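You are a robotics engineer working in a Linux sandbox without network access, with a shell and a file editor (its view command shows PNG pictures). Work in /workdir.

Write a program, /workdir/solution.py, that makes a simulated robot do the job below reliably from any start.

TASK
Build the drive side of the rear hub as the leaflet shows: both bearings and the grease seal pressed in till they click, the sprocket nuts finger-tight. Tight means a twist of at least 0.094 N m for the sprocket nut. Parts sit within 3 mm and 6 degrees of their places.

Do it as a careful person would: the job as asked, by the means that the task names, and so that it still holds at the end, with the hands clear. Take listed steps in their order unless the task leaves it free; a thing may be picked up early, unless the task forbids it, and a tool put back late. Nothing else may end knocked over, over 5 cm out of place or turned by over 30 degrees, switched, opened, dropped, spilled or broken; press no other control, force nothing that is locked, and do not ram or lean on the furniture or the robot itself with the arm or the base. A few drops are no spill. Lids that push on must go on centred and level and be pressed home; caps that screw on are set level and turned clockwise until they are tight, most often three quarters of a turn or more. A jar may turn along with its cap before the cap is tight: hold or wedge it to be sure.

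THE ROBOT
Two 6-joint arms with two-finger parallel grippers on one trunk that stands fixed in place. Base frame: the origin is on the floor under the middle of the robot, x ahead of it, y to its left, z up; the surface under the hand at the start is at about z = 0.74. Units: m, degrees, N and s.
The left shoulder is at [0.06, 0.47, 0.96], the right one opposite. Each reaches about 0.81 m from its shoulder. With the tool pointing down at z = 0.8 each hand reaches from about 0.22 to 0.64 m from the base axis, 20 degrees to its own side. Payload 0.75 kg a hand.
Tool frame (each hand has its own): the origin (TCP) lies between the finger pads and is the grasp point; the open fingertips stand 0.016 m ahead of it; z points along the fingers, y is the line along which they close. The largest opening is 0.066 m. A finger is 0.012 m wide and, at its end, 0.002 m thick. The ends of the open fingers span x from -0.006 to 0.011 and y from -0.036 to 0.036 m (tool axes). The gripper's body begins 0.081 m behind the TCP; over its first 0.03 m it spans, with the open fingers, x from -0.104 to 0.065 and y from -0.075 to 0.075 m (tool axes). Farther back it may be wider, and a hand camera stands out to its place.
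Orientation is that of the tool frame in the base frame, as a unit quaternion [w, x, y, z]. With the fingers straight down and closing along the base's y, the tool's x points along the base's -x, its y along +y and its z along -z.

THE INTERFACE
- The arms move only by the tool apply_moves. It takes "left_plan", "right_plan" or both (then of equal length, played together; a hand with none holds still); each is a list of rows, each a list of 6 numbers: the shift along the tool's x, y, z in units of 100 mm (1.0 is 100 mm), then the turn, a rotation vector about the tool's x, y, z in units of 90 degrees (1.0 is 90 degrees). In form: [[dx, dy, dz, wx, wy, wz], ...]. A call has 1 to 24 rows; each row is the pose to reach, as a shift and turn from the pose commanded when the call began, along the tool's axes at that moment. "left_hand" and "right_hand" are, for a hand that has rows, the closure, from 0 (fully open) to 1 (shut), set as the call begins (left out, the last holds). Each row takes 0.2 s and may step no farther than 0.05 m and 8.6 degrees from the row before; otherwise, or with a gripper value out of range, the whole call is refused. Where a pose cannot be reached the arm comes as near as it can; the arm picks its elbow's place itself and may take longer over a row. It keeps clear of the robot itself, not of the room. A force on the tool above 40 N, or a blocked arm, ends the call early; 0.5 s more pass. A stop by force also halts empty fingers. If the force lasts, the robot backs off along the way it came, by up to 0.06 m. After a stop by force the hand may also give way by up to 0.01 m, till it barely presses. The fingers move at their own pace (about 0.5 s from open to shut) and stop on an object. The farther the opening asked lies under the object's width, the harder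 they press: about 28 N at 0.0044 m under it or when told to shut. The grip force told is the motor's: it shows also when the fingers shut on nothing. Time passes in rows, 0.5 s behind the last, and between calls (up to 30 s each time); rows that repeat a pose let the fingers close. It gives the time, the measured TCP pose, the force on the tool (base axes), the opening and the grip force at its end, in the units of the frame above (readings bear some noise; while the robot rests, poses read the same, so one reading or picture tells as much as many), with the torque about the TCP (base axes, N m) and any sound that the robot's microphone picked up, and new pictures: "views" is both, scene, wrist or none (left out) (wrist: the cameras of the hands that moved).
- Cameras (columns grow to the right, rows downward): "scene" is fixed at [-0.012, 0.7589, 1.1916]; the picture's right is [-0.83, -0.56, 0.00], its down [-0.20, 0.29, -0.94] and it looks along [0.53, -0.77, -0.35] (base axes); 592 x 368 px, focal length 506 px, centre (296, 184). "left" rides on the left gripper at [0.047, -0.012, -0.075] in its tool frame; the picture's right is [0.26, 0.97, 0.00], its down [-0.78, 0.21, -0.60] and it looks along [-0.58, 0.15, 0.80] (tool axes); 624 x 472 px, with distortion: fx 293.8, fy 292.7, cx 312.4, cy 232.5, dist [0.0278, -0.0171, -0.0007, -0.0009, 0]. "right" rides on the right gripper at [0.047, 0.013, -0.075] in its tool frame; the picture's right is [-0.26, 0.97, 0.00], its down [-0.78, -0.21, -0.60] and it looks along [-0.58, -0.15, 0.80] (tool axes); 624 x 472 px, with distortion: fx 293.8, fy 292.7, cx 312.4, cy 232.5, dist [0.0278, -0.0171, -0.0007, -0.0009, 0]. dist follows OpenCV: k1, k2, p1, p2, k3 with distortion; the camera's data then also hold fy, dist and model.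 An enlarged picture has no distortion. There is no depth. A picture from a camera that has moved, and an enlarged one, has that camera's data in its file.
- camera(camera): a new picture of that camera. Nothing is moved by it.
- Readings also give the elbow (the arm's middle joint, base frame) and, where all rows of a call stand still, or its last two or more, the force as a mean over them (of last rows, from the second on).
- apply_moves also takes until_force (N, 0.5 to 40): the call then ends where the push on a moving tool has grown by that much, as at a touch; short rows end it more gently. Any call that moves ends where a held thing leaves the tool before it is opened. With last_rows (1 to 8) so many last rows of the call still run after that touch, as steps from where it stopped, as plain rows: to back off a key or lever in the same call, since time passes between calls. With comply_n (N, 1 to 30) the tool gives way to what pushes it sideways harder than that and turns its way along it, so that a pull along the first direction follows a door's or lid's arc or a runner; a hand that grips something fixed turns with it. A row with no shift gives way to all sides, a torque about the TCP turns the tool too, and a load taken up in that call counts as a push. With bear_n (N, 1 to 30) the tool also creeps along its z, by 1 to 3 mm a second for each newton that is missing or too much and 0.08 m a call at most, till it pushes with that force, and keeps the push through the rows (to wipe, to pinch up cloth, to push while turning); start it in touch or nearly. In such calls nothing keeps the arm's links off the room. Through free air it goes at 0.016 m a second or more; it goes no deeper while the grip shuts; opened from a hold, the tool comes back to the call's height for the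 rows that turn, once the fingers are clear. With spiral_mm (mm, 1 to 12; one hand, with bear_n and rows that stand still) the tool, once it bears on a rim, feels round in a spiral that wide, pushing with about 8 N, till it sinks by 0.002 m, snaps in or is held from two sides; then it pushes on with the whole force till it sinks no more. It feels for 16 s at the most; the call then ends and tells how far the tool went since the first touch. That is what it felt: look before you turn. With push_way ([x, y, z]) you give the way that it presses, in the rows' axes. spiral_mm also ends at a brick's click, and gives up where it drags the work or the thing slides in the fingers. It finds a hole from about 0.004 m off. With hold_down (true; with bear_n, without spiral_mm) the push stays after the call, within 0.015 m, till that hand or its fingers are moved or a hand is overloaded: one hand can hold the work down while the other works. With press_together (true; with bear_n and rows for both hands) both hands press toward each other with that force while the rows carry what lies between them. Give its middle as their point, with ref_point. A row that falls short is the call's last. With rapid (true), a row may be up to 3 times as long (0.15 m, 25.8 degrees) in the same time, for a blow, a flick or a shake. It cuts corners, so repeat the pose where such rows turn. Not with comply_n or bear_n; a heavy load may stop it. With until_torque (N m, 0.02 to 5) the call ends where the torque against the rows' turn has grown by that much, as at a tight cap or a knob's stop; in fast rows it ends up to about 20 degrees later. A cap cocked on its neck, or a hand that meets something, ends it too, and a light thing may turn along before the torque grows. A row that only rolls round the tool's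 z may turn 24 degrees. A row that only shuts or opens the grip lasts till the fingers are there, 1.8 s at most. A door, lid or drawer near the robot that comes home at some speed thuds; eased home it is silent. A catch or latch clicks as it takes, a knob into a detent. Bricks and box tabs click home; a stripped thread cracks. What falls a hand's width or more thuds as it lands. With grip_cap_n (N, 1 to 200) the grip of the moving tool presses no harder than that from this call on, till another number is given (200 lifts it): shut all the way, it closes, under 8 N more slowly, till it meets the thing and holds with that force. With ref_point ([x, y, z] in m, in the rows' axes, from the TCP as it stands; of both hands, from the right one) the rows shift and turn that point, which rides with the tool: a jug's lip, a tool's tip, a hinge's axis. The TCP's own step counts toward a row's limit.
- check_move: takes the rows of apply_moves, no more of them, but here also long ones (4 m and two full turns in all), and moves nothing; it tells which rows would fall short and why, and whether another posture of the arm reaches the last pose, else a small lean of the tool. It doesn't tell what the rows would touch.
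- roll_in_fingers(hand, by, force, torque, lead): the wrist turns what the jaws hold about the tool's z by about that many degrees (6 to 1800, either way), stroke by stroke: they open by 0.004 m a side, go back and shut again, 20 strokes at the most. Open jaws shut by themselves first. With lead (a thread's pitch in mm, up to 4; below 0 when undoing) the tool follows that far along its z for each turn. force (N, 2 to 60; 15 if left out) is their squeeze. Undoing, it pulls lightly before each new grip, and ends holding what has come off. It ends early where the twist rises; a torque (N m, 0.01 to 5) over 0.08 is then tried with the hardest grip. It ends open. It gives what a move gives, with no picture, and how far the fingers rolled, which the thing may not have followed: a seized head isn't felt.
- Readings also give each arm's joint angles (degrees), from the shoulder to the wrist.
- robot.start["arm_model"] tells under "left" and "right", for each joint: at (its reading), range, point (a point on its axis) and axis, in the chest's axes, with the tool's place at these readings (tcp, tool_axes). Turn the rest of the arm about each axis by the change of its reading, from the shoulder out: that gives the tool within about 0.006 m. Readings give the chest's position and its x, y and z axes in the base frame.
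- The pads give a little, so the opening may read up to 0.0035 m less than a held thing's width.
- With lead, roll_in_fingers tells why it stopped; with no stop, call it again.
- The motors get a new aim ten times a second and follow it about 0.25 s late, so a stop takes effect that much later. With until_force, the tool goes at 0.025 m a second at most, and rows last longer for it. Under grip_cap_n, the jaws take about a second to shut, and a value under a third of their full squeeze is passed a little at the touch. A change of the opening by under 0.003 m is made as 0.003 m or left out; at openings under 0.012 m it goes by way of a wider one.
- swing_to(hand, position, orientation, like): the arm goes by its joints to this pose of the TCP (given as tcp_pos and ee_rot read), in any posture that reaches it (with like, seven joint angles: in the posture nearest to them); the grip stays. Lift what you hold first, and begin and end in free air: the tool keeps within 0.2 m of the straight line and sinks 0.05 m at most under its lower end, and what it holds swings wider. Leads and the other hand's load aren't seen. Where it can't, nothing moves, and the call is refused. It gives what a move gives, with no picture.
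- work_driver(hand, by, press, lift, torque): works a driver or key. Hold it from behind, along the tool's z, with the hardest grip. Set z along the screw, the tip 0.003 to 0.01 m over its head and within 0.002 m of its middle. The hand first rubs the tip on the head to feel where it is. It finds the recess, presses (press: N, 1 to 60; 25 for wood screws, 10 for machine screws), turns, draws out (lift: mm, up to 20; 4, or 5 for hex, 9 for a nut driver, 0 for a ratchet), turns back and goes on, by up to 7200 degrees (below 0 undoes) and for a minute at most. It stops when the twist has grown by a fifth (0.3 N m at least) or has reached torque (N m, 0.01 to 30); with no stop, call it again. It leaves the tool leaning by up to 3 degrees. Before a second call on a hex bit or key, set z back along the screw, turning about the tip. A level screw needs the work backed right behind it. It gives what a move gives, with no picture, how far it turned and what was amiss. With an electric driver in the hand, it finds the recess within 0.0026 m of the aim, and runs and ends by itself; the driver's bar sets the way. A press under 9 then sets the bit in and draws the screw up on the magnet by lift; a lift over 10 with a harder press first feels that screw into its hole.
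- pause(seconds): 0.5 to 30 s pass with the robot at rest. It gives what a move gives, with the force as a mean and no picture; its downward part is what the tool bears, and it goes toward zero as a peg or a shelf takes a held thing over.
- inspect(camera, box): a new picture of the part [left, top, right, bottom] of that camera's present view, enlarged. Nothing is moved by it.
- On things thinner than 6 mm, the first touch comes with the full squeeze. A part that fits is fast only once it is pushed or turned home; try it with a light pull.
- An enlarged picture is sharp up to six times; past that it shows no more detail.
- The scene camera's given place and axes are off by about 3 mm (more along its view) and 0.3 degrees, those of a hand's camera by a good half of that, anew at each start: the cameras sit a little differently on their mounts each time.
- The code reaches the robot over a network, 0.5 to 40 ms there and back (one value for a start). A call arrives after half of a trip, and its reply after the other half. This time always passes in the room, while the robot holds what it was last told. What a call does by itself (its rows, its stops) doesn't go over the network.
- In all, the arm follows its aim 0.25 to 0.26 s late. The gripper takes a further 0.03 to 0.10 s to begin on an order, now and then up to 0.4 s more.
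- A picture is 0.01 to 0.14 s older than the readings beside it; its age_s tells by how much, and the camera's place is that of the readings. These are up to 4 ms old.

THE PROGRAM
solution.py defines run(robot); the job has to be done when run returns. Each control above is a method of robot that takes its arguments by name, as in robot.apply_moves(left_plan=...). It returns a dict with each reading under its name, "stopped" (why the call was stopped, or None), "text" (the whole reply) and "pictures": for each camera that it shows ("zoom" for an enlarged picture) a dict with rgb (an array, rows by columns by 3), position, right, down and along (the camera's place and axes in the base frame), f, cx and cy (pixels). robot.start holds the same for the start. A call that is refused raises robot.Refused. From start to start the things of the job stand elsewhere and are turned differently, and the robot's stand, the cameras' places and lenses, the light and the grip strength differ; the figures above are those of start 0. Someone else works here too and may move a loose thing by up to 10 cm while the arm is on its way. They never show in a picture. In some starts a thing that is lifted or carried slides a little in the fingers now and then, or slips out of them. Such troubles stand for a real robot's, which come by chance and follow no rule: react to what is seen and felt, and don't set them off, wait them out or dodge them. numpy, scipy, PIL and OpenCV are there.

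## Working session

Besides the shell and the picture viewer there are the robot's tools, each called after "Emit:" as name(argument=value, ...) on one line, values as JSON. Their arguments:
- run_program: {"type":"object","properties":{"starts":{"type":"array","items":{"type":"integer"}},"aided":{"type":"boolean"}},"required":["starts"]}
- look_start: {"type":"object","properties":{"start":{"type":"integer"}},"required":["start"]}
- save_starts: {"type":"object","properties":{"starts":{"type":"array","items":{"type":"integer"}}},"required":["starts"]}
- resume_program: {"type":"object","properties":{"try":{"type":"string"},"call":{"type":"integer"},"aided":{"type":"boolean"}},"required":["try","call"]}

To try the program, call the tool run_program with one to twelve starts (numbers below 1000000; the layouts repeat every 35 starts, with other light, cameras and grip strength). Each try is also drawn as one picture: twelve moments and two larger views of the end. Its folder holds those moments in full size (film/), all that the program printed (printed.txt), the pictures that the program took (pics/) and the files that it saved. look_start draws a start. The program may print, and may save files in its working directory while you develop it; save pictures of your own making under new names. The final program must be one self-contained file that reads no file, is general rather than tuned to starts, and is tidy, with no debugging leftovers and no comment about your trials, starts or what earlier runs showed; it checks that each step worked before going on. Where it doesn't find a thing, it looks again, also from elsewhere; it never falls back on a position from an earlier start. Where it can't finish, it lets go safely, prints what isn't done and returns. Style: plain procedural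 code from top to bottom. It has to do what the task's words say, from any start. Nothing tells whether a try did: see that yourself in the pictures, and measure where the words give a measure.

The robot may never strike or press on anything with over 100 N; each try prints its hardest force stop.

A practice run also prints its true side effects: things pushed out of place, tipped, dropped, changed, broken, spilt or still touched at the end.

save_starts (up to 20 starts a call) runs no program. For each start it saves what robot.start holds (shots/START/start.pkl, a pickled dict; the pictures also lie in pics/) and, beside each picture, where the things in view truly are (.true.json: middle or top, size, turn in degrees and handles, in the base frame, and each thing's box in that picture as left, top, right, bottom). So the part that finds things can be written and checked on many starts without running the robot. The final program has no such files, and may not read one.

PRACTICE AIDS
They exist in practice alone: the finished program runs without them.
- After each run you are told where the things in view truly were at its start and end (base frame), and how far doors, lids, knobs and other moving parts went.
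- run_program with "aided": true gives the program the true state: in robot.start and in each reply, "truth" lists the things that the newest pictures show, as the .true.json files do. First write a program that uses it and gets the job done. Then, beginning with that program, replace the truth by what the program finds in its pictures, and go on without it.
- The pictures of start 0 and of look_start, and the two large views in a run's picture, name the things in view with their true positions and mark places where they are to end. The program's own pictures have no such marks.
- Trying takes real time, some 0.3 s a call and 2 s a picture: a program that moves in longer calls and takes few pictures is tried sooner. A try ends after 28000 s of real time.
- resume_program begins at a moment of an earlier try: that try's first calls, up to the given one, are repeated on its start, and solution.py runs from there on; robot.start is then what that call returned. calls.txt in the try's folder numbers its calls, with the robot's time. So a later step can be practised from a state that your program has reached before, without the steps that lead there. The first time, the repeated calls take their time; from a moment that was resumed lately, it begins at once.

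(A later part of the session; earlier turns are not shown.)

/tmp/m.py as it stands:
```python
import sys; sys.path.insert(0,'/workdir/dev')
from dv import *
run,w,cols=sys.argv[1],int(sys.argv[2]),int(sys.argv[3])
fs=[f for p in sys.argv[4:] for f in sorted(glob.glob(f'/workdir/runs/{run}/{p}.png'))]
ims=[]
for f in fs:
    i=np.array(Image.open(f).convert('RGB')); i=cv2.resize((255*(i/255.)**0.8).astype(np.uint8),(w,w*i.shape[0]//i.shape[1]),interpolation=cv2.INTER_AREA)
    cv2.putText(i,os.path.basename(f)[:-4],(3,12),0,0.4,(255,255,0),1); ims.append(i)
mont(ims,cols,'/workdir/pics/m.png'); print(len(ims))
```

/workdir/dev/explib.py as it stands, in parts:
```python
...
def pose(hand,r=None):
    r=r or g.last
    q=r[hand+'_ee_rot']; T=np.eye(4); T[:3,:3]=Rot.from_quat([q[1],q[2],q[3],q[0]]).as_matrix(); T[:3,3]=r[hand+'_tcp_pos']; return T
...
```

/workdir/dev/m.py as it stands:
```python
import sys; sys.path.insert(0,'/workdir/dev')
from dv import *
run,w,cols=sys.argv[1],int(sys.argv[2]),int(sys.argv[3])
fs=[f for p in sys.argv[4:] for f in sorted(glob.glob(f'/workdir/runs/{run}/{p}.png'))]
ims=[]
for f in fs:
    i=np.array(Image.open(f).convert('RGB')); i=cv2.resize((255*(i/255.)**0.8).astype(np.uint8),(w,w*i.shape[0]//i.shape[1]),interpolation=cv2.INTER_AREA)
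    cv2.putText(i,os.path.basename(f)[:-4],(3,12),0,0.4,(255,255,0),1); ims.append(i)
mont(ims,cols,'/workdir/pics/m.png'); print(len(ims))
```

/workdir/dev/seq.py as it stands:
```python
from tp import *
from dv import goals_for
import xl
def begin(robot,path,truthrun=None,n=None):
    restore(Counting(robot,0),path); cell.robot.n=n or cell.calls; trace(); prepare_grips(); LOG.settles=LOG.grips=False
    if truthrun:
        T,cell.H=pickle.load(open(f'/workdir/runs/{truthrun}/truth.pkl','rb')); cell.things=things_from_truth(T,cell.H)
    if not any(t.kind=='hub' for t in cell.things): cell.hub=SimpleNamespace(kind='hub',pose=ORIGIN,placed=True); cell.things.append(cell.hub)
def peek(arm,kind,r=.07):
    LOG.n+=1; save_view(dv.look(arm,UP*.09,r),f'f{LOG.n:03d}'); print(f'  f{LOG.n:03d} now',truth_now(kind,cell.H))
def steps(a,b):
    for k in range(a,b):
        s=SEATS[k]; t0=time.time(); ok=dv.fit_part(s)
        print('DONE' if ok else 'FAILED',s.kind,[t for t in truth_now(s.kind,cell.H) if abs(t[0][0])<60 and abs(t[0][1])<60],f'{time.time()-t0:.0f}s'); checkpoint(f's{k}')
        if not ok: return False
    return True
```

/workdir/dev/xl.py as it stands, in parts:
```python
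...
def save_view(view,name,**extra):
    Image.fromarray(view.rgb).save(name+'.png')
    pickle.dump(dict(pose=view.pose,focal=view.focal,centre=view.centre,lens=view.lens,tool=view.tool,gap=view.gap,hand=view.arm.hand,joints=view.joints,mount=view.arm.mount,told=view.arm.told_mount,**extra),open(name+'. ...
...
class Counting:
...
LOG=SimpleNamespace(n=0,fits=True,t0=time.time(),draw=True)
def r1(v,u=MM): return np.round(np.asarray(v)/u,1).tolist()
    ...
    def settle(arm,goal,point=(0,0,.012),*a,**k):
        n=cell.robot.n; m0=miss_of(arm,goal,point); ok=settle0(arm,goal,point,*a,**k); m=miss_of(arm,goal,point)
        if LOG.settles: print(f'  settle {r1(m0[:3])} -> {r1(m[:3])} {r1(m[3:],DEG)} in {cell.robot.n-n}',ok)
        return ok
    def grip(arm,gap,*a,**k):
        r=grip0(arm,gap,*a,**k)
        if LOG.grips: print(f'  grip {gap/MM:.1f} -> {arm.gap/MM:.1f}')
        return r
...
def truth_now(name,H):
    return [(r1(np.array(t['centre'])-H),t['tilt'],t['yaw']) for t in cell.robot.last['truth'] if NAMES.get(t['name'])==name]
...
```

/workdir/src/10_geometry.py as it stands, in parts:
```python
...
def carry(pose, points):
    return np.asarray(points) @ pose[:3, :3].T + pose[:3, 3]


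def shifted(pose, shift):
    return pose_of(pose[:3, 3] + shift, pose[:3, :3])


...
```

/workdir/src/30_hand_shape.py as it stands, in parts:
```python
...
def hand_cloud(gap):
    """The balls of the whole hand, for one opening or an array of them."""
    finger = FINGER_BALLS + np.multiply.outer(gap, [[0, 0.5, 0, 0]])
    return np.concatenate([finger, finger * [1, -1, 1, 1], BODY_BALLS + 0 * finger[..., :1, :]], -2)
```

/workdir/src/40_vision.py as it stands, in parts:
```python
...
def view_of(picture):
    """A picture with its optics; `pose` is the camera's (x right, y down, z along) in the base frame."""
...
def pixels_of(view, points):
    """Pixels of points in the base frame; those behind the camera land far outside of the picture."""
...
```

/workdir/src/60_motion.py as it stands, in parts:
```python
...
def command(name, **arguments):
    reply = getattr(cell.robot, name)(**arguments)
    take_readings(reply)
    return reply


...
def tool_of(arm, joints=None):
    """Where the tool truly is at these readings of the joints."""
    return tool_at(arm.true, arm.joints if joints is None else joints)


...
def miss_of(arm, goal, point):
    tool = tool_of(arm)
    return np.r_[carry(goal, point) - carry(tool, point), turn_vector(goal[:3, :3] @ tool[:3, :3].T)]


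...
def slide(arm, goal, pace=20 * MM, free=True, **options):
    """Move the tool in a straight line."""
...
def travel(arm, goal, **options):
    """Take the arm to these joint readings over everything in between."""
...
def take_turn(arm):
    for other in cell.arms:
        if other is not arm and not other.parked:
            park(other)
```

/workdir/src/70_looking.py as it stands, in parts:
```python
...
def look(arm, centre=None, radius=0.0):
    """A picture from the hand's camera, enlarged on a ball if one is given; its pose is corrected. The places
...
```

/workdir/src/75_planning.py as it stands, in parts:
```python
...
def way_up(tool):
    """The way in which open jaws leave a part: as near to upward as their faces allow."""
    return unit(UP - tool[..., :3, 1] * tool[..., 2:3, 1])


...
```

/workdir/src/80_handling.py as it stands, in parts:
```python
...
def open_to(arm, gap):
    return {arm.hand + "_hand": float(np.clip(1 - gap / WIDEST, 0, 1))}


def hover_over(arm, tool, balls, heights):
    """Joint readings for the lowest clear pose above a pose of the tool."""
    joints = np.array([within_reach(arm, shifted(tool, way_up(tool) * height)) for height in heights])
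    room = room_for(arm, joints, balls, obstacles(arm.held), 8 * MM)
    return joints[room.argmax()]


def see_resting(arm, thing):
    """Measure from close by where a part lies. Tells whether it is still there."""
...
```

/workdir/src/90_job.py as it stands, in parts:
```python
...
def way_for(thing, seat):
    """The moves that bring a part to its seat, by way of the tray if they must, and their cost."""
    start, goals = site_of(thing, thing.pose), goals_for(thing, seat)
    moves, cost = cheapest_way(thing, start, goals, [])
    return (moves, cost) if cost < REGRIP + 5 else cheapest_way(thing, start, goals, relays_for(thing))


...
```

Emit:
resume_program(try="035_start0", call=285, aided=true)

```text
start 0: the program crashed; ended at 409 s after 13 calls; force stops 0; side effects: none; picture: runs/036_start0/film.png
truly, at the start (base frame, m): distance tube middle [0.63, 0.356, 0.772], turned -63.0 degrees; sealing ring middle [0.6, 0.3, 0.765], turned -90.0 degrees; cush rubber middle [0.46, 0.147, 0.759], turned 121.0 degrees; cush rubber middle [0.473, 0.337, 0.759], turned -98.0 degrees; cush rubber middle [0.503, 0.24, 0.759], turned 101.0 degrees; cush rubber middle [0.393, 0.245, 0.759], turned 92.0 degrees; flanged sleeve middle [0.356, 0.146, 0.756], turned -144.0 degrees; sprocket carrier middle [0.575, -0.185, 0.769], turned -90.0 degrees; axle collar middle [0.346, 0.085, 0.759], turned 138.0 degrees; rear sprocket middle [0.423, -0.27, 0.762], turned -90.0 degrees; hub bearing middle [0.643, 0.251, 0.755], turned 49.0 degrees; carrier bearing middle [0.657, -0.305, 0.753], turned -119.0 degrees; grease seal middle [0.517, -0.301, 0.753], turned 2.0 degrees; sprocket nut middle [0.404, 0.067, 0.754], turned -90.0 degrees; sprocket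 nut middle [0.351, -0.093, 0.754], turned -132.0 degrees; sprocket nut middle [0.561, 0.16, 0.754], turned -86.0 degrees
truly, at the end (base frame, m): sealing ring middle [0.602, 0.3, 0.765], turned -92.0 degrees; cush rubber middle [0.53, 0.045, 0.819], turned 91.0 degrees; cush rubber middle [0.531, -0.043, 0.819], turned -92.0 degrees; cush rubber middle [0.575, 0.001, 0.819], turned 2.0 degrees; cush rubber middle [0.486, 0.001, 0.819], turned -180.0 degrees; flanged sleeve middle [0.356, 0.146, 0.756], turned -144.0 degrees; sprocket carrier middle [0.575, -0.185, 0.769], turned -90.0 degrees; axle collar middle [0.346, 0.085, 0.759], turned 138.0 degrees; rear sprocket middle [0.423, -0.27, 0.762], turned -90.0 degrees; hub bearing middle [0.53, 0.0, 0.828], turned 33.0 degrees; carrier bearing middle [0.657, -0.305, 0.753], turned -119.0 degrees; sprocket nut middle [0.404, 0.067, 0.754], turned -90.0 degrees; bearing driver middle [0.39, 0.3, 0.78], turned -90.0 degrees; rear hub middle [0.53, 0.0, 0.813], turned -90.0 degrees; hub job board middle [0.495, 0.0, 0.754], turned -90.0 degrees; leaflet middle [0.853, 0.016, 0.873], turned -99.0 degrees
== O-ring left [ 0.  0. 80.] cost 0.6 1.2 tilt 36 roll 0 rise 4
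  !! 297 apply_moves stopped in row 4 (left hand): the held thing left the tool; the commanded pose is now the measured one
Traceback (most recent call last):
  File "solution.py", line 5, in run
    steps(6,13)
    ~~~~~^^^^^^
  File "/workdir/dev/seq.py", line 13, in steps
    s=SEATS[k]; t0=time.time(); ok=dv.fit_part(s)
                                   ~~~~~~~~~~~^^^
  File "/workdir/src/90_job.py", line 93, in fit_part
    done, loose = move_part(thing, seat, moves[0]), [thing]
                  ~~~~~~~~~^^^^^^^^^^^^^^^^^^^^^^^
  File "/workdir/src/90_job.py", line 69, in move_part
    assert pick_up(arm, thing, number)
           ~~~~~~~^^^^^^^^^^^^^^^^^^^^
AssertionError
```

```bash
cd /workdir; cat runs/036_start0/fits.txt; cat runs/036_start0/calls.txt | tail -14; ls runs/036_start0 runs/036_start0/film; python3 dev/m.py 036_start0 520 3 'f00[0-3]' 
```

```text
  f001 see_resting O-ring share 1.00 n203 d [-0.5, 1.2, -0.3] [0.3, 0.5, -0.0]
  f002 see_held O-ring share 0.22 n164 d [3.6, 1.3, -3.8] [2.5, -6.9, -0.0]
  f003 see_held O-ring share 0.27 n162 d [1.7, 1.4, -2.9] [4.1, -8.6, 0.3]
  f004 see_held O-ring share 0.28 n135 d [-3.1, 0.2, -2.2] [0.2, 7.8, -0.8]
  f005 see_held O-ring share 0.24 n161 d [0.1, 0.7, -2.0] [2.3, -0.8, 0.7]
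  f006 see_held O-ring share 0.32 n134 d [-1.1, 0.5, -4.8] [2.7, -2.0, -1.0]
  f007 see_held O-ring share 0.21 n160 d [-1.9, -0.1, -0.1] [-1.3, 7.9, 0.4]
  f008 see_held O-ring share 0.38 n133 d [2.8, 0.9, -3.9] [1.7, -3.7, -0.5]
285 386.6 s inspect
286 390.6 s apply_moves
287 395.6 s apply_moves
288 400.4 s apply_moves
289 400.4 s inspect
290 401.7 s apply_moves
291 402.6 s apply_moves
292 403.5 s apply_moves
293 404.2 s apply_moves
294 405.4 s apply_moves
295 406.1 s apply_moves
296 407.5 s apply_moves
297 409.4 s apply_moves
298 409.4 s inspect
runs/036_start0:
calls.txt
f001.png
f002.png
f003.png
f004.png
f005.png
f006.png
f007.png
f008.png
film
film.png
fits.txt
pics
printed.txt
solution.py
v001.pkl
v001.png
v002.pkl
v002.png
v003.pkl
v003.png
v004.pkl
v004.png
v005.pkl
v005.png
v006.pkl
v006.png
v007.pkl
v007.png
v008.pkl
v008.png

runs/036_start0/film:
00_355s.png
01_355s.png
02_374s.png
03_374s.png
04_374s.png
05_374s.png
06_396s.png
07_396s.png
08_396s.png
09_396s.png
10_409s.png
11_409s.png
3
```

View /workdir/pics/m.png

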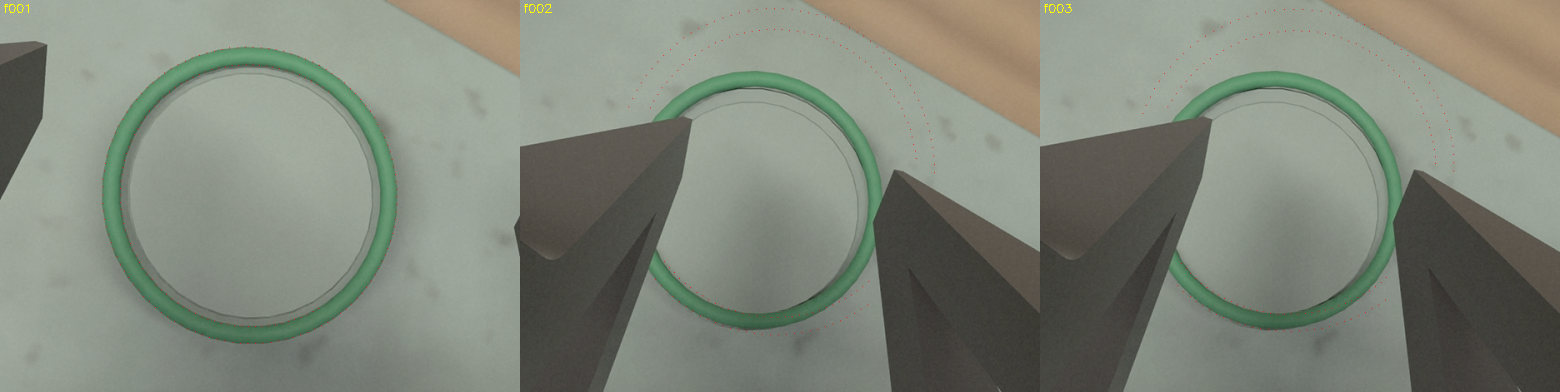

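```bash
cd /workdir; cat >> dev/seq.py <<'E'
def scene_zoom(point,name,half=50):
    v=view_of(cell.robot.start['pictures']['scene']) if 'scene' in cell.robot.start.get('pictures',{}) else getattr(LOG,'scene',None) or view_of(cell.robot.camera(camera='scene')['pictures']['scene'])
    LOG.scene=v; u=pixels_of(v,point+cell.H); w,h=half,half*368/592
    Image.fromarray(np.asarray(cell.robot.inspect(camera='scene',box=[round(u[0]-w),round(u[1]-h),round(u[0]+w),round(u[1]+h)])['pictures']['zoom']['rgb'])).save(name+'.png')
def side_view(arm,point,name,r=.03):
    save_view(dv.look(arm,point,r),name)
E
cat > solution.py <<'E'
import sys; sys.path.insert(0,'/workdir/dev')
from seq import *
def run(robot):
    begin(robot,'035_start0/s5')
    seat=SEATS[6]; thing=[t for t in cell.things if t.kind=='O-ring'][0]; kind=KINDS['O-ring']
    moves,_=way_for(thing,seat); side,number,here,there=moves[0]; arm=cell.arms[side]
    thing.pose=thing.pose@kind.turns[here.cost[side,:,number].argmin()]
    grasp,width=kind.grips[number],kind.widths[number]
    take_turn(arm)
    travel(arm,hover_over(arm, thing.pose @ grasp, hand_cloud(WIDEST), np.array([35, 50, 70, 90, 120]) * MM), **open_to(arm, WIDEST))
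    def pk(tag):
        LOG.n+=1; save_view(dv.look(arm,thing.pose[:3,3],.034),f'g{LOG.n:03d}'); scene_zoom(thing.pose[:3,3],f'h{LOG.n:03d}')
        print(tag,LOG.n,r1(arm.gap),truth_now('O-ring',cell.H),r1(miss_of(arm,tool,TIP)[:3]))
    for dz in (0,-3):
        print(see_resting(arm,thing), r1(thing.pose[:3,3]))
        tool = shifted(thing.pose @ grasp,UP*dz*MM)
        grip(arm, width + SLACK)
        near = shifted(tool, way_up(tool) * 12 * MM)
        slide(arm, near); settle(arm, near, aside=1.2 * MM, along=4 * MM)
        slide(arm, shifted(tool, UP * 1 * MM), pace=5 * MM); settle(arm, tool, aside=1.2 * MM, along=0.8 * MM)
        pk('open'); grip(arm,0,6); pk('shut')
        slide(arm,shifted(tool_of(arm),UP*6*MM),pace=2*MM); pk('up')
        if arm.gap>.05: break
        grip(arm,WIDEST); slide(arm,shifted(tool_of(arm),UP*30*MM))
E
```

```text
(no output)
```

Emit:
resume_program(try="035_start0", call=285, aided=true)

```text
start 0: the program ran to its end; ended at 423 s after 35 calls; force stops 0; side effects: none; picture: runs/037_start0/film.png
truly, at the start (base frame, m): distance tube middle [0.63, 0.356, 0.772], turned -63.0 degrees; sealing ring middle [0.6, 0.3, 0.765], turned -90.0 degrees; cush rubber middle [0.46, 0.147, 0.759], turned 121.0 degrees; cush rubber middle [0.473, 0.337, 0.759], turned -98.0 degrees; cush rubber middle [0.503, 0.24, 0.759], turned 101.0 degrees; cush rubber middle [0.393, 0.245, 0.759], turned 92.0 degrees; flanged sleeve middle [0.356, 0.146, 0.756], turned -144.0 degrees; sprocket carrier middle [0.575, -0.185, 0.769], turned -90.0 degrees; axle collar middle [0.346, 0.085, 0.759], turned 138.0 degrees; rear sprocket middle [0.423, -0.27, 0.762], turned -90.0 degrees; hub bearing middle [0.643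, 0.251, 0.755], turned 49.0 degrees; carrier bearing middle [0.657, -0.305, 0.753], turned -119.0 degrees; grease seal middle [0.517, -0.301, 0.753], turned 2.0 degrees; sprocket nut middle [0.404, 0.067, 0.754], turned -90.0 degrees; sprocket nut middle [0.351, -0.093, 0.754], turned -132.0 degrees; sprocket nut middle [0.561, 0.16, 0.754], turned -86.0 degrees
truly, at the end (base frame, m): sealing ring middle [0.599, 0.3, 0.765], turned -92.0 degrees; cush rubber middle [0.53, 0.045, 0.819], turned 91.0 degrees; cush rubber middle [0.531, -0.043, 0.819], turned -92.0 degrees; cush rubber middle [0.575, 0.001, 0.819], turned 2.0 degrees; cush rubber middle [0.486, 0.001, 0.819], turned -180.0 degrees; flanged sleeve middle [0.356, 0.146, 0.756], turned -144.0 degrees; sprocket carrier middle [0.575, -0.185, 0.769], turned -90.0 degrees; axle collar middle [0.346, 0.085, 0.759], turned 138.0 degrees; rear sprocket middle [0.423, -0.27, 0.762], turned -90.0 degrees; hub bearing middle [0.53, 0.0, 0.828], turned 33.0 degrees; carrier bearing middle [0.657, -0.305, 0.753], turned -119.0 degrees; sprocket nut middle [0.404, 0.067, 0.754], turned -90.0 degrees; bearing driver middle [0.39, 0.3, 0.78], turned -90.0 degrees; rear hub middle [0.53, 0.0, 0.813], turned -90.0 degrees; hub job board middle [0.495, 0.0, 0.754], turned -90.0 degrees; leaflet middle [0.853, 0.016, 0.873], turned -99.0 degrees
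True [69.4, 301.3, 14.5]
open 2 61.1 [([70.0, 300.0, 16.0], 0, -90.0)] [-0.4, -0.9, -0.0]
shut 3 51.2 [([69.0, 300.0, 16.0], 0, -91.0)] [-0.2, -0.4, -0.0]
  !! 301 apply_moves stopped in row 3 (left hand): the held thing left the tool; the commanded pose is now the measured one
up 4 30.4 [([70.0, 300.0, 16.0], 0, -93.0)] [1.9, -0.5, -5.0]
True [69.3, 301.5, 14.5]
open 6 60.5 [([70.0, 301.0, 16.0], 0, -93.0)] [0.2, -0.3, -0.5]
shut 7 50.5 [([70.0, 300.0, 16.0], 0, -93.0)] [-0.0, 0.0, -0.3]
up 8 49.9 [([69.0, 300.0, 16.0], 0, -92.0)] [1.5, 0.4, -2.4]
```

```bash
cd /workdir; python3 dev/m.py 037_start0 500 3 'g00[2-4]' 'h00[2-4]' 'g00[6-8]' 'h00[6-8]'
```

```text
12
```

View /workdir/pics/m.png

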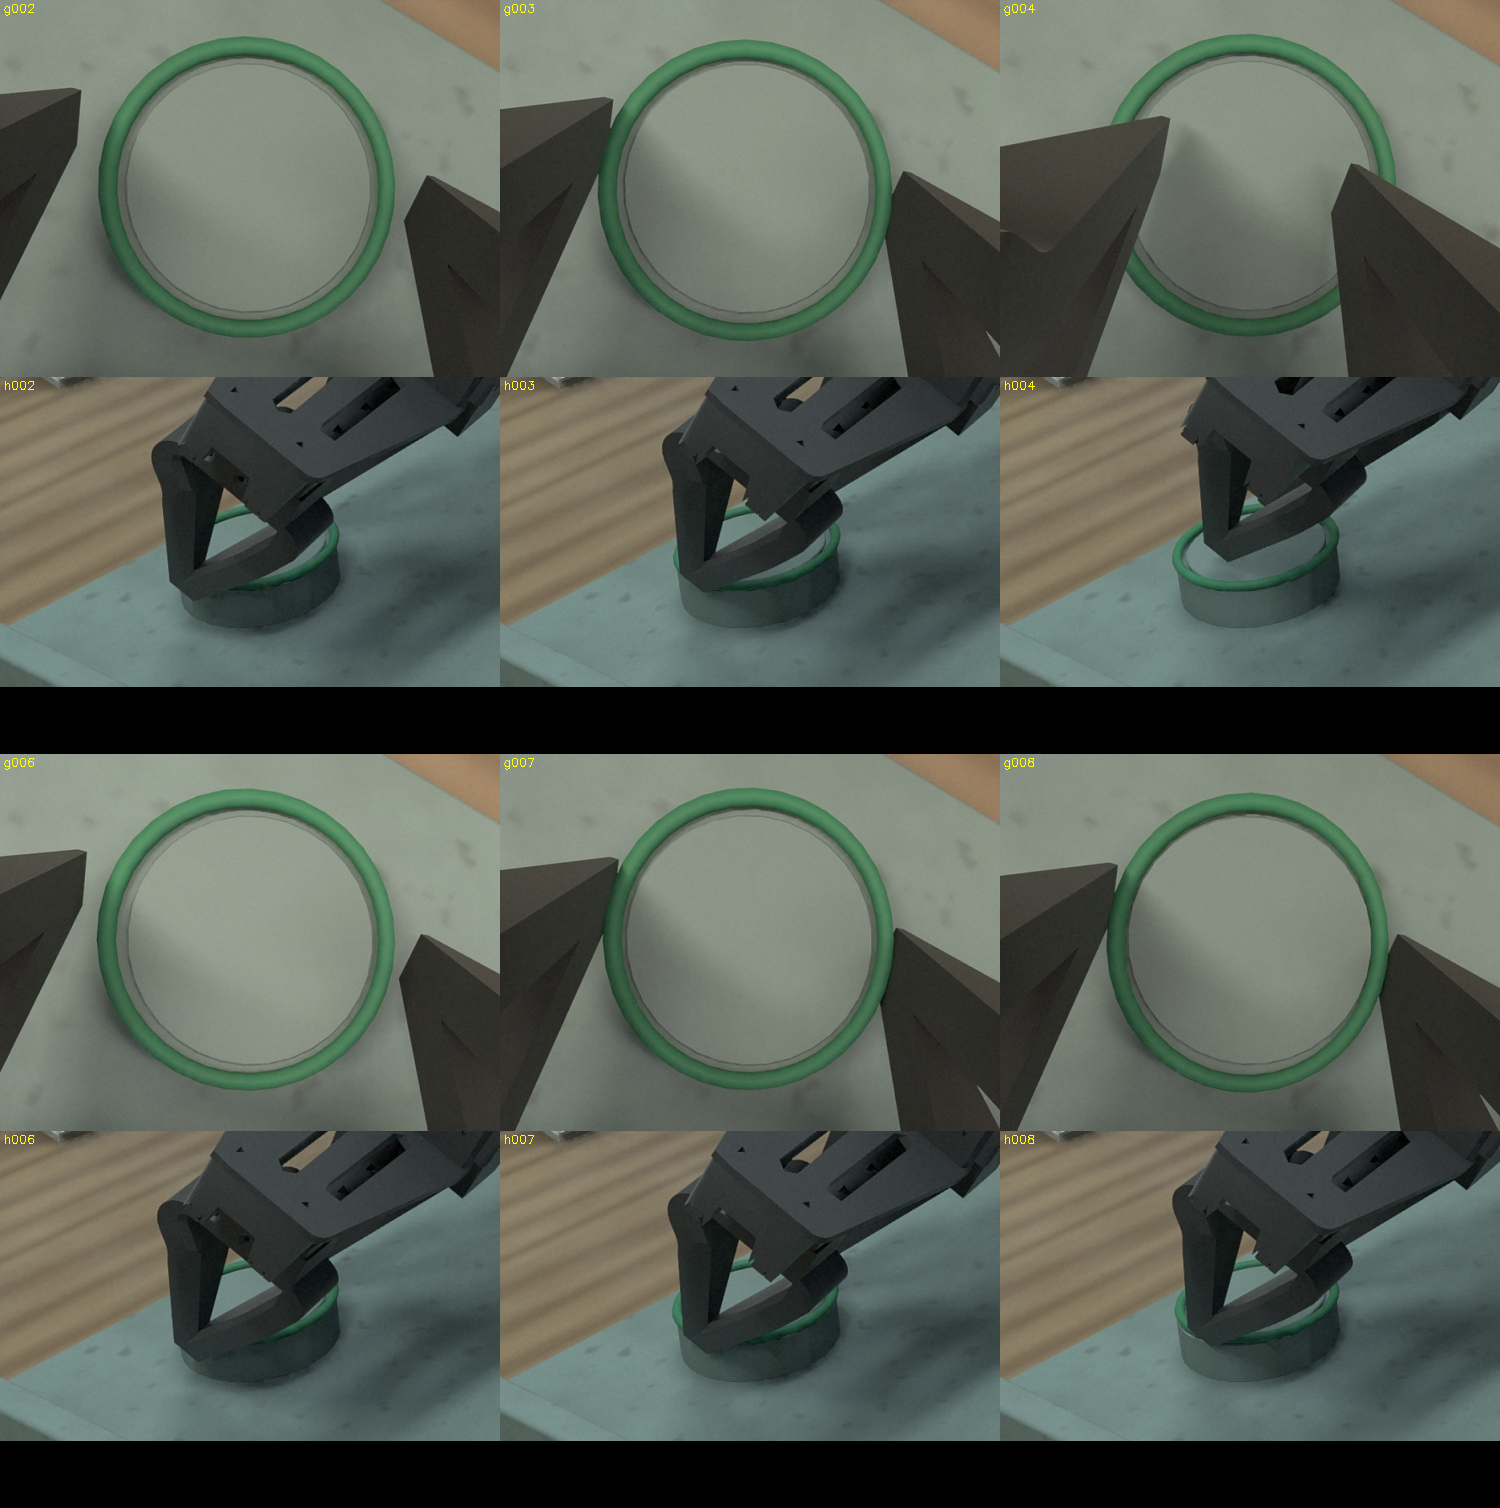

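```bash
cd /workdir; python3 - <<'E'
s=open('solution.py').read()
s=s.replace("for dz in (0,-3):","for dz in (-2,):").replace("grip(arm,0,6); pk('shut')","grip(arm,.0513); pk('shut')")
s=s[:s.index("        if arm.gap>.05")]+"""        slide(arm,shifted(tool_of(arm),UP*15*MM),pace=4*MM); thing.pose=shifted(thing.pose,UP*.02); pk('up')
        for g in (.048,.044,.04):
            grip(arm,g); print(command('pause',seconds=1)[arm.hand+'_gripper_force']); pk(g)
"""
open('solution.py','w').write(s)
E
```

```text
(no output)
```

Emit:
resume_program(try="035_start0", call=285, aided=true)

```text
start 0: the program ran to its end; ended at 417 s after 32 calls; force stops 0; side effects: none; picture: runs/038_start0/film.png
truly, at the start (base frame, m): distance tube middle [0.63, 0.356, 0.772], turned -63.0 degrees; sealing ring middle [0.6, 0.3, 0.765], turned -90.0 degrees; cush rubber middle [0.46, 0.147, 0.759], turned 121.0 degrees; cush rubber middle [0.473, 0.337, 0.759], turned -98.0 degrees; cush rubber middle [0.503, 0.24, 0.759], turned 101.0 degrees; cush rubber middle [0.393, 0.245, 0.759], turned 92.0 degrees; flanged sleeve middle [0.356, 0.146, 0.756], turned -144.0 degrees; sprocket carrier middle [0.575, -0.185, 0.769], turned -90.0 degrees; axle collar middle [0.346, 0.085, 0.759], turned 138.0 degrees; rear sprocket middle [0.423, -0.27, 0.762], turned -90.0 degrees; hub bearing middle [0.643, 0.251, 0.755], turned 49.0 degrees; carrier bearing middle [0.657, -0.305, 0.753], turned -119.0 degrees; grease seal middle [0.517, -0.301, 0.753], turned 2.0 degrees; sprocket nut middle [0.404, 0.067, 0.754], turned -90.0 degrees; sprocket nut middle [0.351, -0.093, 0.754], turned -132.0 degrees; sprocket nut middle [0.561, 0.16, 0.754], turned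 -86.0 degrees
truly, at the end (base frame, m): sealing ring middle [0.599, 0.301, 0.765], turned -93.0 degrees; cush rubber middle [0.53, 0.045, 0.819], turned 91.0 degrees; cush rubber middle [0.531, -0.043, 0.819], turned -92.0 degrees; cush rubber middle [0.575, 0.001, 0.819], turned 2.0 degrees; cush rubber middle [0.486, 0.001, 0.819], turned -180.0 degrees; flanged sleeve middle [0.356, 0.146, 0.756], turned -144.0 degrees; sprocket carrier middle [0.575, -0.185, 0.769], turned -90.0 degrees; axle collar middle [0.346, 0.085, 0.759], turned 138.0 degrees; rear sprocket middle [0.423, -0.27, 0.762], turned -90.0 degrees; hub bearing middle [0.53, 0.0, 0.828], turned 33.0 degrees; carrier bearing middle [0.657, -0.305, 0.753], turned -119.0 degrees; sprocket nut middle [0.404, 0.067, 0.754], turned -90.0 degrees; bearing driver middle [0.39, 0.3, 0.78], turned -90.0 degrees; rear hub middle [0.53, 0.0, 0.813], turned -90.0 degrees; hub job board middle [0.495, 0.0, 0.754], turned -90.0 degrees; leaflet middle [0.853, 0.016, 0.873], turned -99.0 degrees
True [69.5, 301.4, 14.5]
open 2 61.1 [([70.0, 300.0, 16.0], 0, -90.0)] [-0.6, -0.3, -0.5]
shut 3 51.5 [([70.0, 300.0, 16.0], 0, -93.0)] [-2.6, 0.0, -1.6]
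  !! 300 apply_moves stopped in row 2 (left hand): the held thing left the tool; the commanded pose is now the measured one
up 4 50.5 [([70.0, 300.0, 16.0], 1, -93.0)] [-3.2, 0.1, -4.5]
up 5 50.2 [([69.0, 301.0, 16.0], 0, -93.0)] [-2.1, -0.9, -12.6]
0.2
0.048 6 47.1 [([69.0, 301.0, 16.0], 0, -93.0)] [-1.3, -1.7, -13.3]
0.1
0.044 7 44.3 [([69.0, 301.0, 16.0], 0, -93.0)] [-1.2, -1.4, -13.6]
0.0
0.04 8 40.3 [([69.0, 301.0, 16.0], 0, -93.0)] [-0.6, -1.9, -13.9]
```

```bash
cd /workdir; python3 dev/m.py 038_start0 380 4 'g00[3-6]' 'h00[3-6]' 'g00[7-8]' 'h00[7-8]'
```

```text
12
```

View /workdir/pics/m.png

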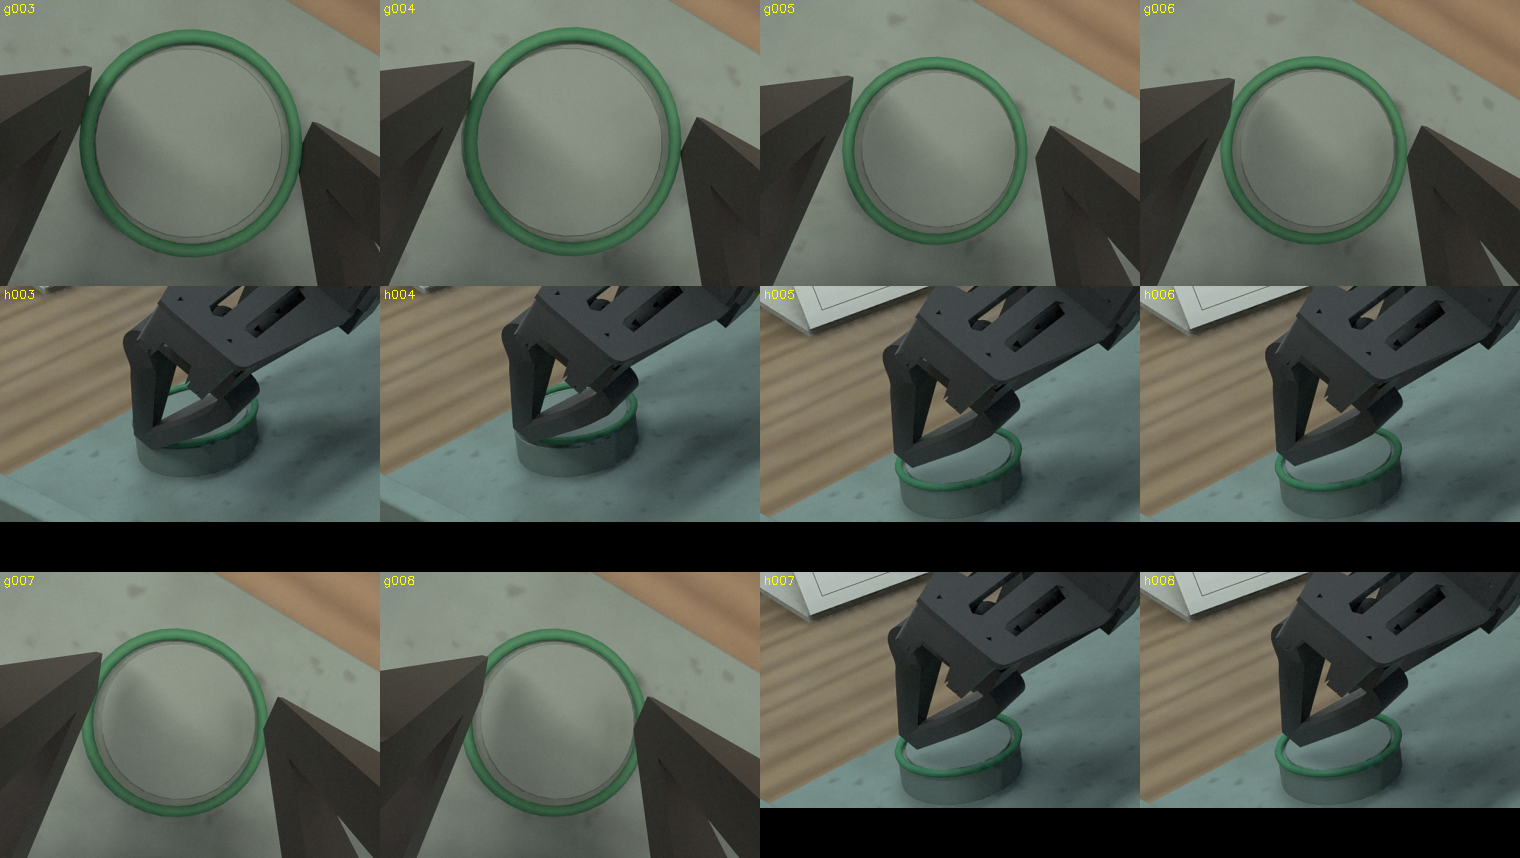

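```bash
cd /workdir; python3 - <<'E'
from PIL import Image
import numpy as np
fs=['037_start0/h002','037_start0/h003','037_start0/h007','037_start0/h008','038_start0/h003','038_start0/h004']
ims=[Image.open(f'runs/{f}.png').convert('RGB').crop((190,150,420,310)).resize((506,352),Image.BICUBIC) for f in fs]
W=Image.new('RGB',(506*3,704))
for k,i in enumerate(ims): W.paste(Image.fromarray((255*(np.array(i)/255)**.6).astype('uint8')),(k%3*506,k//3*352))
W.save('pics/m.png')
E
```

```text
(no output)
```

View /workdir/pics/m.png

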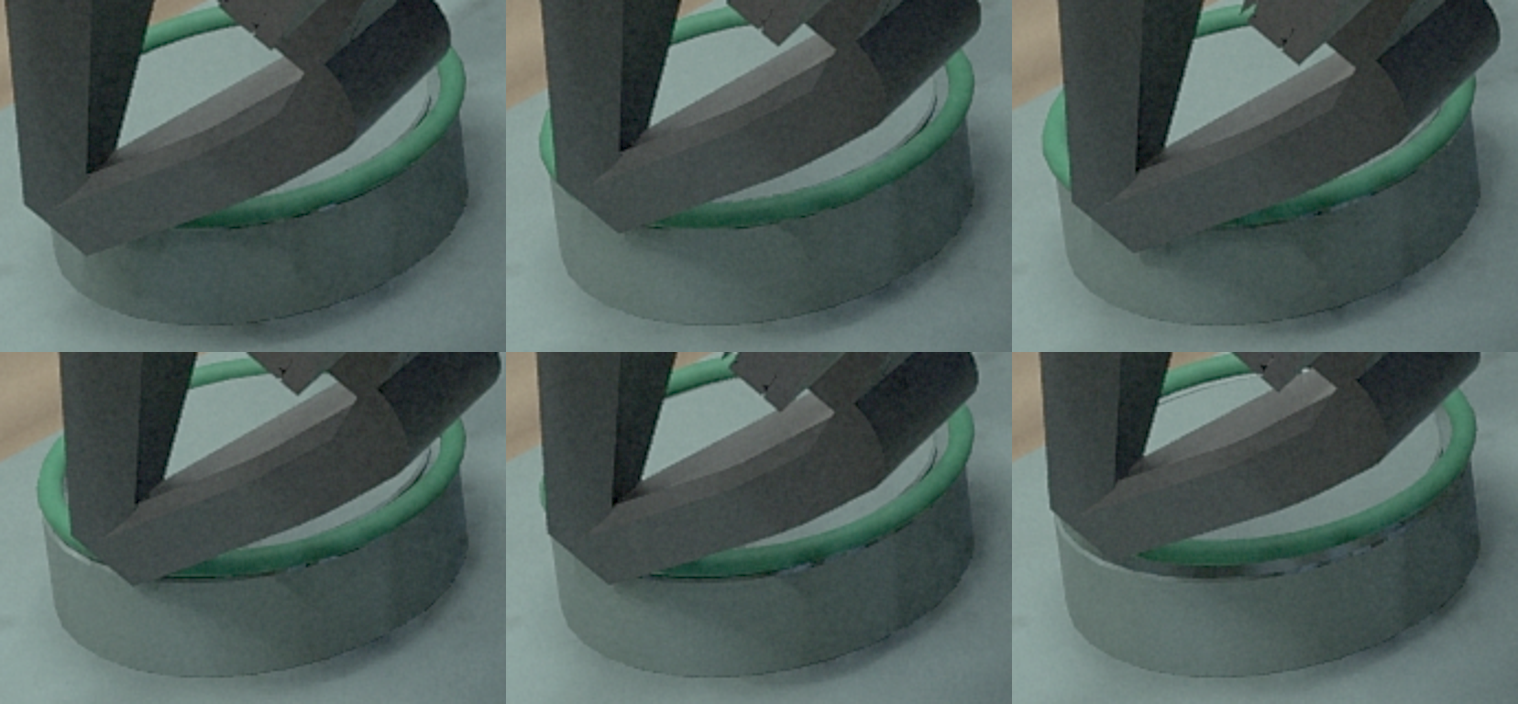

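```bash
cd /workdir; python3 - <<'E'
s=open('solution.py').read()
s=s[:s.index("    for dz in")]+"""    for dz,gap,cap in ((-1,.049,3),(-1,.047,3),(-3,.049,200),(-3,.046,200)):
        print(see_resting(arm,thing), r1(thing.pose[:3,3]))
        tool = shifted(thing.pose @ grasp,UP*dz*MM)
        grip(arm, width + SLACK)
        near = shifted(tool, way_up(tool) * 12 * MM)
        slide(arm, near); settle(arm, near, aside=1.2 * MM, along=4 * MM)
        slide(arm, shifted(tool, UP * 1 * MM), pace=5 * MM); settle(arm, tool, aside=1.2 * MM, along=0.8 * MM)
        grip(arm,gap,cap); pk('shut')
        slide(arm,shifted(tool_of(arm),UP*4*MM),pace=1*MM); pk('up')
        slide(arm,shifted(tool_of(arm),UP*10*MM),pace=2*MM); pk('up')
        print(command('pause',seconds=1)[arm.hand+'_gripper_force'])
        if truth_now('O-ring',cell.H)[0][0][2]>20: break
        grip(arm,WIDEST); slide(arm,shifted(tool_of(arm),UP*25*MM))
"""
open('solution.py','w').write(s)
E
```

```text
(no output)
```

Emit:
resume_program(try="035_start0", call=285, aided=true)

```text
start 0: the program ran to its end; ended at 456 s after 72 calls; force stops 0; side effects: none; picture: runs/039_start0/film.png
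truly, at the start (base frame, m): distance tube middle [0.63, 0.356, 0.772], turned -63.0 degrees; sealing ring middle [0.6, 0.3, 0.765], turned -90.0 degrees; cush rubber middle [0.46, 0.147, 0.759], turned 121.0 degrees; cush rubber middle [0.473, 0.337, 0.759], turned -98.0 degrees; cush rubber middle [0.503, 0.24, 0.759], turned 101.0 degrees; cush rubber middle [0.393, 0.245, 0.759], turned 92.0 degrees; flanged sleeve middle [0.356, 0.146, 0.756], turned -144.0 degrees; sprocket carrier middle [0.575, -0.185, 0.769], turned -90.0 degrees; axle collar middle [0.346, 0.085, 0.759], turned 138.0 degrees; rear sprocket middle [0.423, -0.27, 0.762], turned -90.0 degrees; hub bearing middle [0.643, 0.251, 0.755], turned 49.0 degrees; carrier bearing middle [0.657, -0.305, 0.753], turned -119.0 degrees; grease seal middle [0.517, -0.301, 0.753], turned 2.0 degrees; sprocket nut middle [0.404, 0.067, 0.754], turned -90.0 degrees; sprocket nut middle [0.351, -0.093, 0.754], turned -132.0 degrees; sprocket nut middle [0.561, 0.16, 0.754], turned -86.0 degrees
truly, at the end (base frame, m): sealing ring middle [0.601, 0.301, 0.765], turned -92.0 degrees; cush rubber middle [0.53, 0.045, 0.819], turned 91.0 degrees; cush rubber middle [0.531, -0.043, 0.819], turned -92.0 degrees; cush rubber middle [0.575, 0.001, 0.819], turned 2.0 degrees; cush rubber middle [0.486, 0.001, 0.819], turned -180.0 degrees; flanged sleeve middle [0.356, 0.146, 0.756], turned -144.0 degrees; sprocket carrier middle [0.575, -0.185, 0.769], turned -90.0 degrees; axle collar middle [0.346, 0.085, 0.759], turned 138.0 degrees; rear sprocket middle [0.423, -0.27, 0.762], turned -90.0 degrees; hub bearing middle [0.53, 0.0, 0.828], turned 33.0 degrees; carrier bearing middle [0.657, -0.305, 0.753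], turned -119.0 degrees; sprocket nut middle [0.404, 0.067, 0.754], turned -90.0 degrees; bearing driver middle [0.39, 0.3, 0.78], turned -90.0 degrees; rear hub middle [0.53, 0.0, 0.813], turned -90.0 degrees; hub job board middle [0.495, 0.0, 0.754], turned -90.0 degrees; leaflet middle [0.853, 0.016, 0.873], turned -99.0 degrees
True [69.5, 301.4, 14.5]
shut 2 52.1 [([70.0, 300.0, 16.0], 0, -91.0)] [-0.6, -0.3, -0.4]
  !! 299 apply_moves stopped in row 5 (left hand): the held thing left the tool; the commanded pose is now the measured one
up 3 48.4 [([70.0, 300.0, 16.0], 1, -92.0)] [-0.5, 0.1, -4.1]
up 4 48.0 [([70.0, 300.0, 16.0], 0, -92.0)] [0.6, -0.2, -10.7]
0.0
True [69.3, 301.2, 14.5]
shut 6 52.4 [([70.0, 300.0, 16.0], 0, -92.0)] [-0.7, -0.2, -0.5]
up 7 48.7 [([70.0, 300.0, 16.0], 0, -91.0)] [0.0, -0.3, -3.3]
  !! 319 apply_moves stopped in row 5 (left hand): the held thing left the tool; the commanded pose is now the measured one
up 8 47.7 [([69.0, 301.0, 16.0], 0, -91.0)] [1.7, -1.5, -9.8]
0.1
True [69.0, 302.0, 14.5]
shut 10 49.9 [([70.0, 300.0, 16.0], 0, -91.0)] [-1.2, 0.4, -0.2]
up 11 50.2 [([70.0, 300.0, 16.0], 0, -92.0)] [-0.6, 0.7, -0.3]
  !! 336 apply_moves stopped in row 6 (left hand): the held thing left the tool; the commanded pose is now the measured one
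up 12 49.3 [([71.0, 301.0, 16.0], 0, -92.0)] [2.2, 0.8, -9.2]
0.1
True [70.6, 301.4, 14.5]
shut 14 49.9 [([70.0, 300.0, 16.0], 1, -94.0)] [0.4, -0.1, -0.1]
up 15 49.6 [([70.0, 300.0, 16.0], 0, -94.0)] [1.4, 0.2, -0.1]
up 16 49.6 [([71.0, 300.0, 19.0], 1, -92.0)] [3.9, 0.9, -2.3]
0.0
```

```bash
cd /workdir; python3 dev/m.py 039_start0 260 6 'g0*' 'h0*'
```

```text
24
```

View /workdir/pics/m.png

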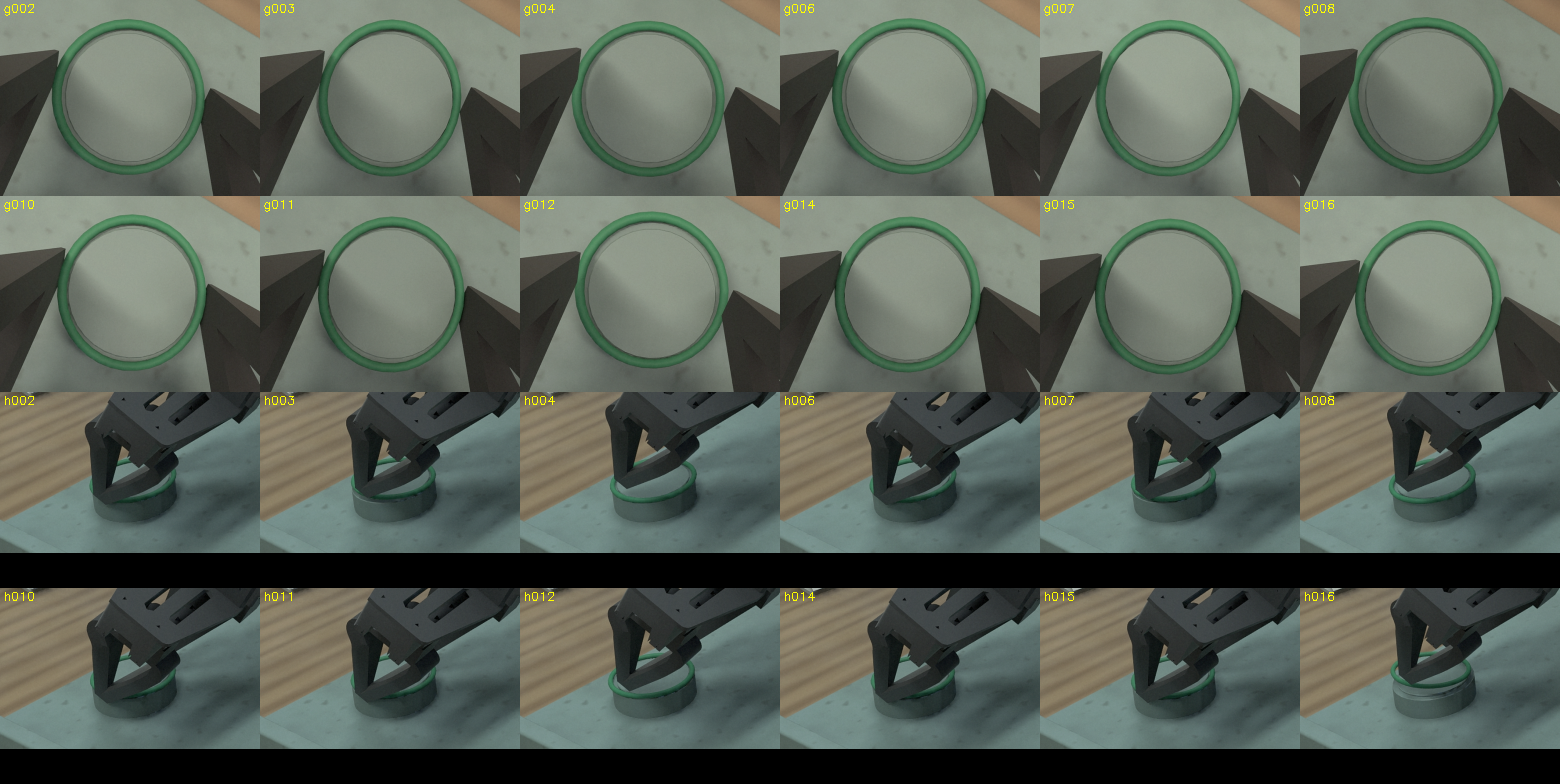

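```bash
cd /workdir; python3 - <<'E'
s=open('solution.py').read()
s=s[:s.index("    def pk(")]+"""    def pk(tag):
        c=carry(tool_of(arm),TIP) if tag=='up' else thing.pose[:3,3]
        LOG.n+=1; save_view(dv.look(arm,c,.04),f'g{LOG.n:03d}'); scene_zoom(c,f'h{LOG.n:03d}')
        print(tag,LOG.n,r1(arm.gap),truth_now('O-ring',cell.H),r1(miss_of(arm,tool,TIP)[:3]))
    print(see_resting(arm,thing), r1(thing.pose[:3,3]))
    tool = shifted(thing.pose @ grasp,UP*-3*MM)
    grip(arm, width + SLACK)
    near = shifted(tool, way_up(tool) * 12 * MM)
    slide(arm, near); settle(arm, near, aside=1.2 * MM, along=4 * MM)
    slide(arm, shifted(tool, UP * 1 * MM), pace=5 * MM); settle(arm, tool, aside=1.2 * MM, along=0.8 * MM)
    grip(arm,.044); pk('shut'); command('pause',seconds=2); pk('shut')
    grip(arm,.044,4); pk('soft')
    slide(arm,shifted(tool_of(arm),UP*25*MM),pace=2*MM); pk('up')
    for t in (5,20): command('pause',seconds=t); pk('up')
"""
open('solution.py','w').write(s)
E
```

```text
(no output)
```

Emit:
resume_program(try="035_start0", call=285, aided=true)

```text
start 0: the program ran to its end; ended at 441 s after 28 calls; force stops 0; side effects: none; picture: runs/040_start0/film.png
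truly, at the start (base frame, m): distance tube middle [0.63, 0.356, 0.772], turned -63.0 degrees; sealing ring middle [0.6, 0.3, 0.765], turned -90.0 degrees; cush rubber middle [0.46, 0.147, 0.759], turned 121.0 degrees; cush rubber middle [0.473, 0.337, 0.759], turned -98.0 degrees; cush rubber middle [0.503, 0.24, 0.759], turned 101.0 degrees; cush rubber middle [0.393, 0.245, 0.759], turned 92.0 degrees; flanged sleeve middle [0.356, 0.146, 0.756], turned -144.0 degrees; sprocket carrier middle [0.575, -0.185, 0.769], turned -90.0 degrees; axle collar middle [0.346, 0.085, 0.759], turned 138.0 degrees; rear sprocket middle [0.423, -0.27, 0.762], turned -90.0 degrees; hub bearing middle [0.643, 0.251, 0.755], turned 49.0 degrees; carrier bearing middle [0.657, -0.305, 0.753], turned -119.0 degrees; grease seal middle [0.517, -0.301, 0.753], turned 2.0 degrees; sprocket nut middle [0.404, 0.067, 0.754], turned -90.0 degrees; sprocket nut middle [0.351, -0.093, 0.754], turned -132.0 degrees; sprocket nut middle [0.561, 0.16, 0.754], turned -86.0 degrees
truly, at the end (base frame, m): sealing ring middle [0.6, 0.301, 0.765], turned -91.0 degrees; cush rubber middle [0.53, 0.045, 0.819], turned 91.0 degrees; cush rubber middle [0.531, -0.043, 0.819], turned -92.0 degrees; cush rubber middle [0.575, 0.001, 0.819], turned 2.0 degrees; cush rubber middle [0.486, 0.001, 0.819], turned -180.0 degrees; flanged sleeve middle [0.356, 0.146, 0.756], turned -144.0 degrees; sprocket carrier middle [0.575, -0.185, 0.769], turned -90.0 degrees; axle collar middle [0.346, 0.085, 0.759], turned 138.0 degrees; rear sprocket middle [0.423, -0.27, 0.762], turned -90.0 degrees; hub bearing middle [0.53, 0.0, 0.828], turned 33.0 degrees; carrier bearing middle [0.657, -0.305, 0.753],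 turned -119.0 degrees; sprocket nut middle [0.404, 0.067, 0.754], turned -90.0 degrees; bearing driver middle [0.39, 0.3, 0.78], turned -90.0 degrees; rear hub middle [0.53, 0.0, 0.813], turned -90.0 degrees; hub job board middle [0.495, 0.0, 0.754], turned -90.0 degrees; leaflet middle [0.853, 0.016, 0.873], turned -99.0 degrees
True [69.5, 301.1, 14.5]
shut 2 49.9 [([70.0, 300.0, 16.0], 0, -90.0)] [-0.8, -0.5, 0.4]
shut 3 49.9 [([70.0, 300.0, 16.0], 0, -90.0)] [-0.7, -0.5, 0.5]
soft 4 50.8 [([70.0, 300.0, 16.0], 0, -90.0)] [-1.0, -0.3, 0.4]
  !! 305 apply_moves stopped in row 9 (left hand): the held thing left the tool; the commanded pose is now the measured one
up 5 43.1 [([70.0, 301.0, 16.0], 0, -91.0)] [1.1, -1.7, -14.5]
up 6 43.1 [([70.0, 301.0, 16.0], 0, -91.0)] [0.7, -1.7, -14.8]
up 7 43.1 [([70.0, 301.0, 16.0], 0, -91.0)] [0.5, -1.4, -15.1]
```

```bash
cd /workdir; python3 dev/m.py 040_start0 260 6 'g0*' 'h0*'
```

```text
12
```

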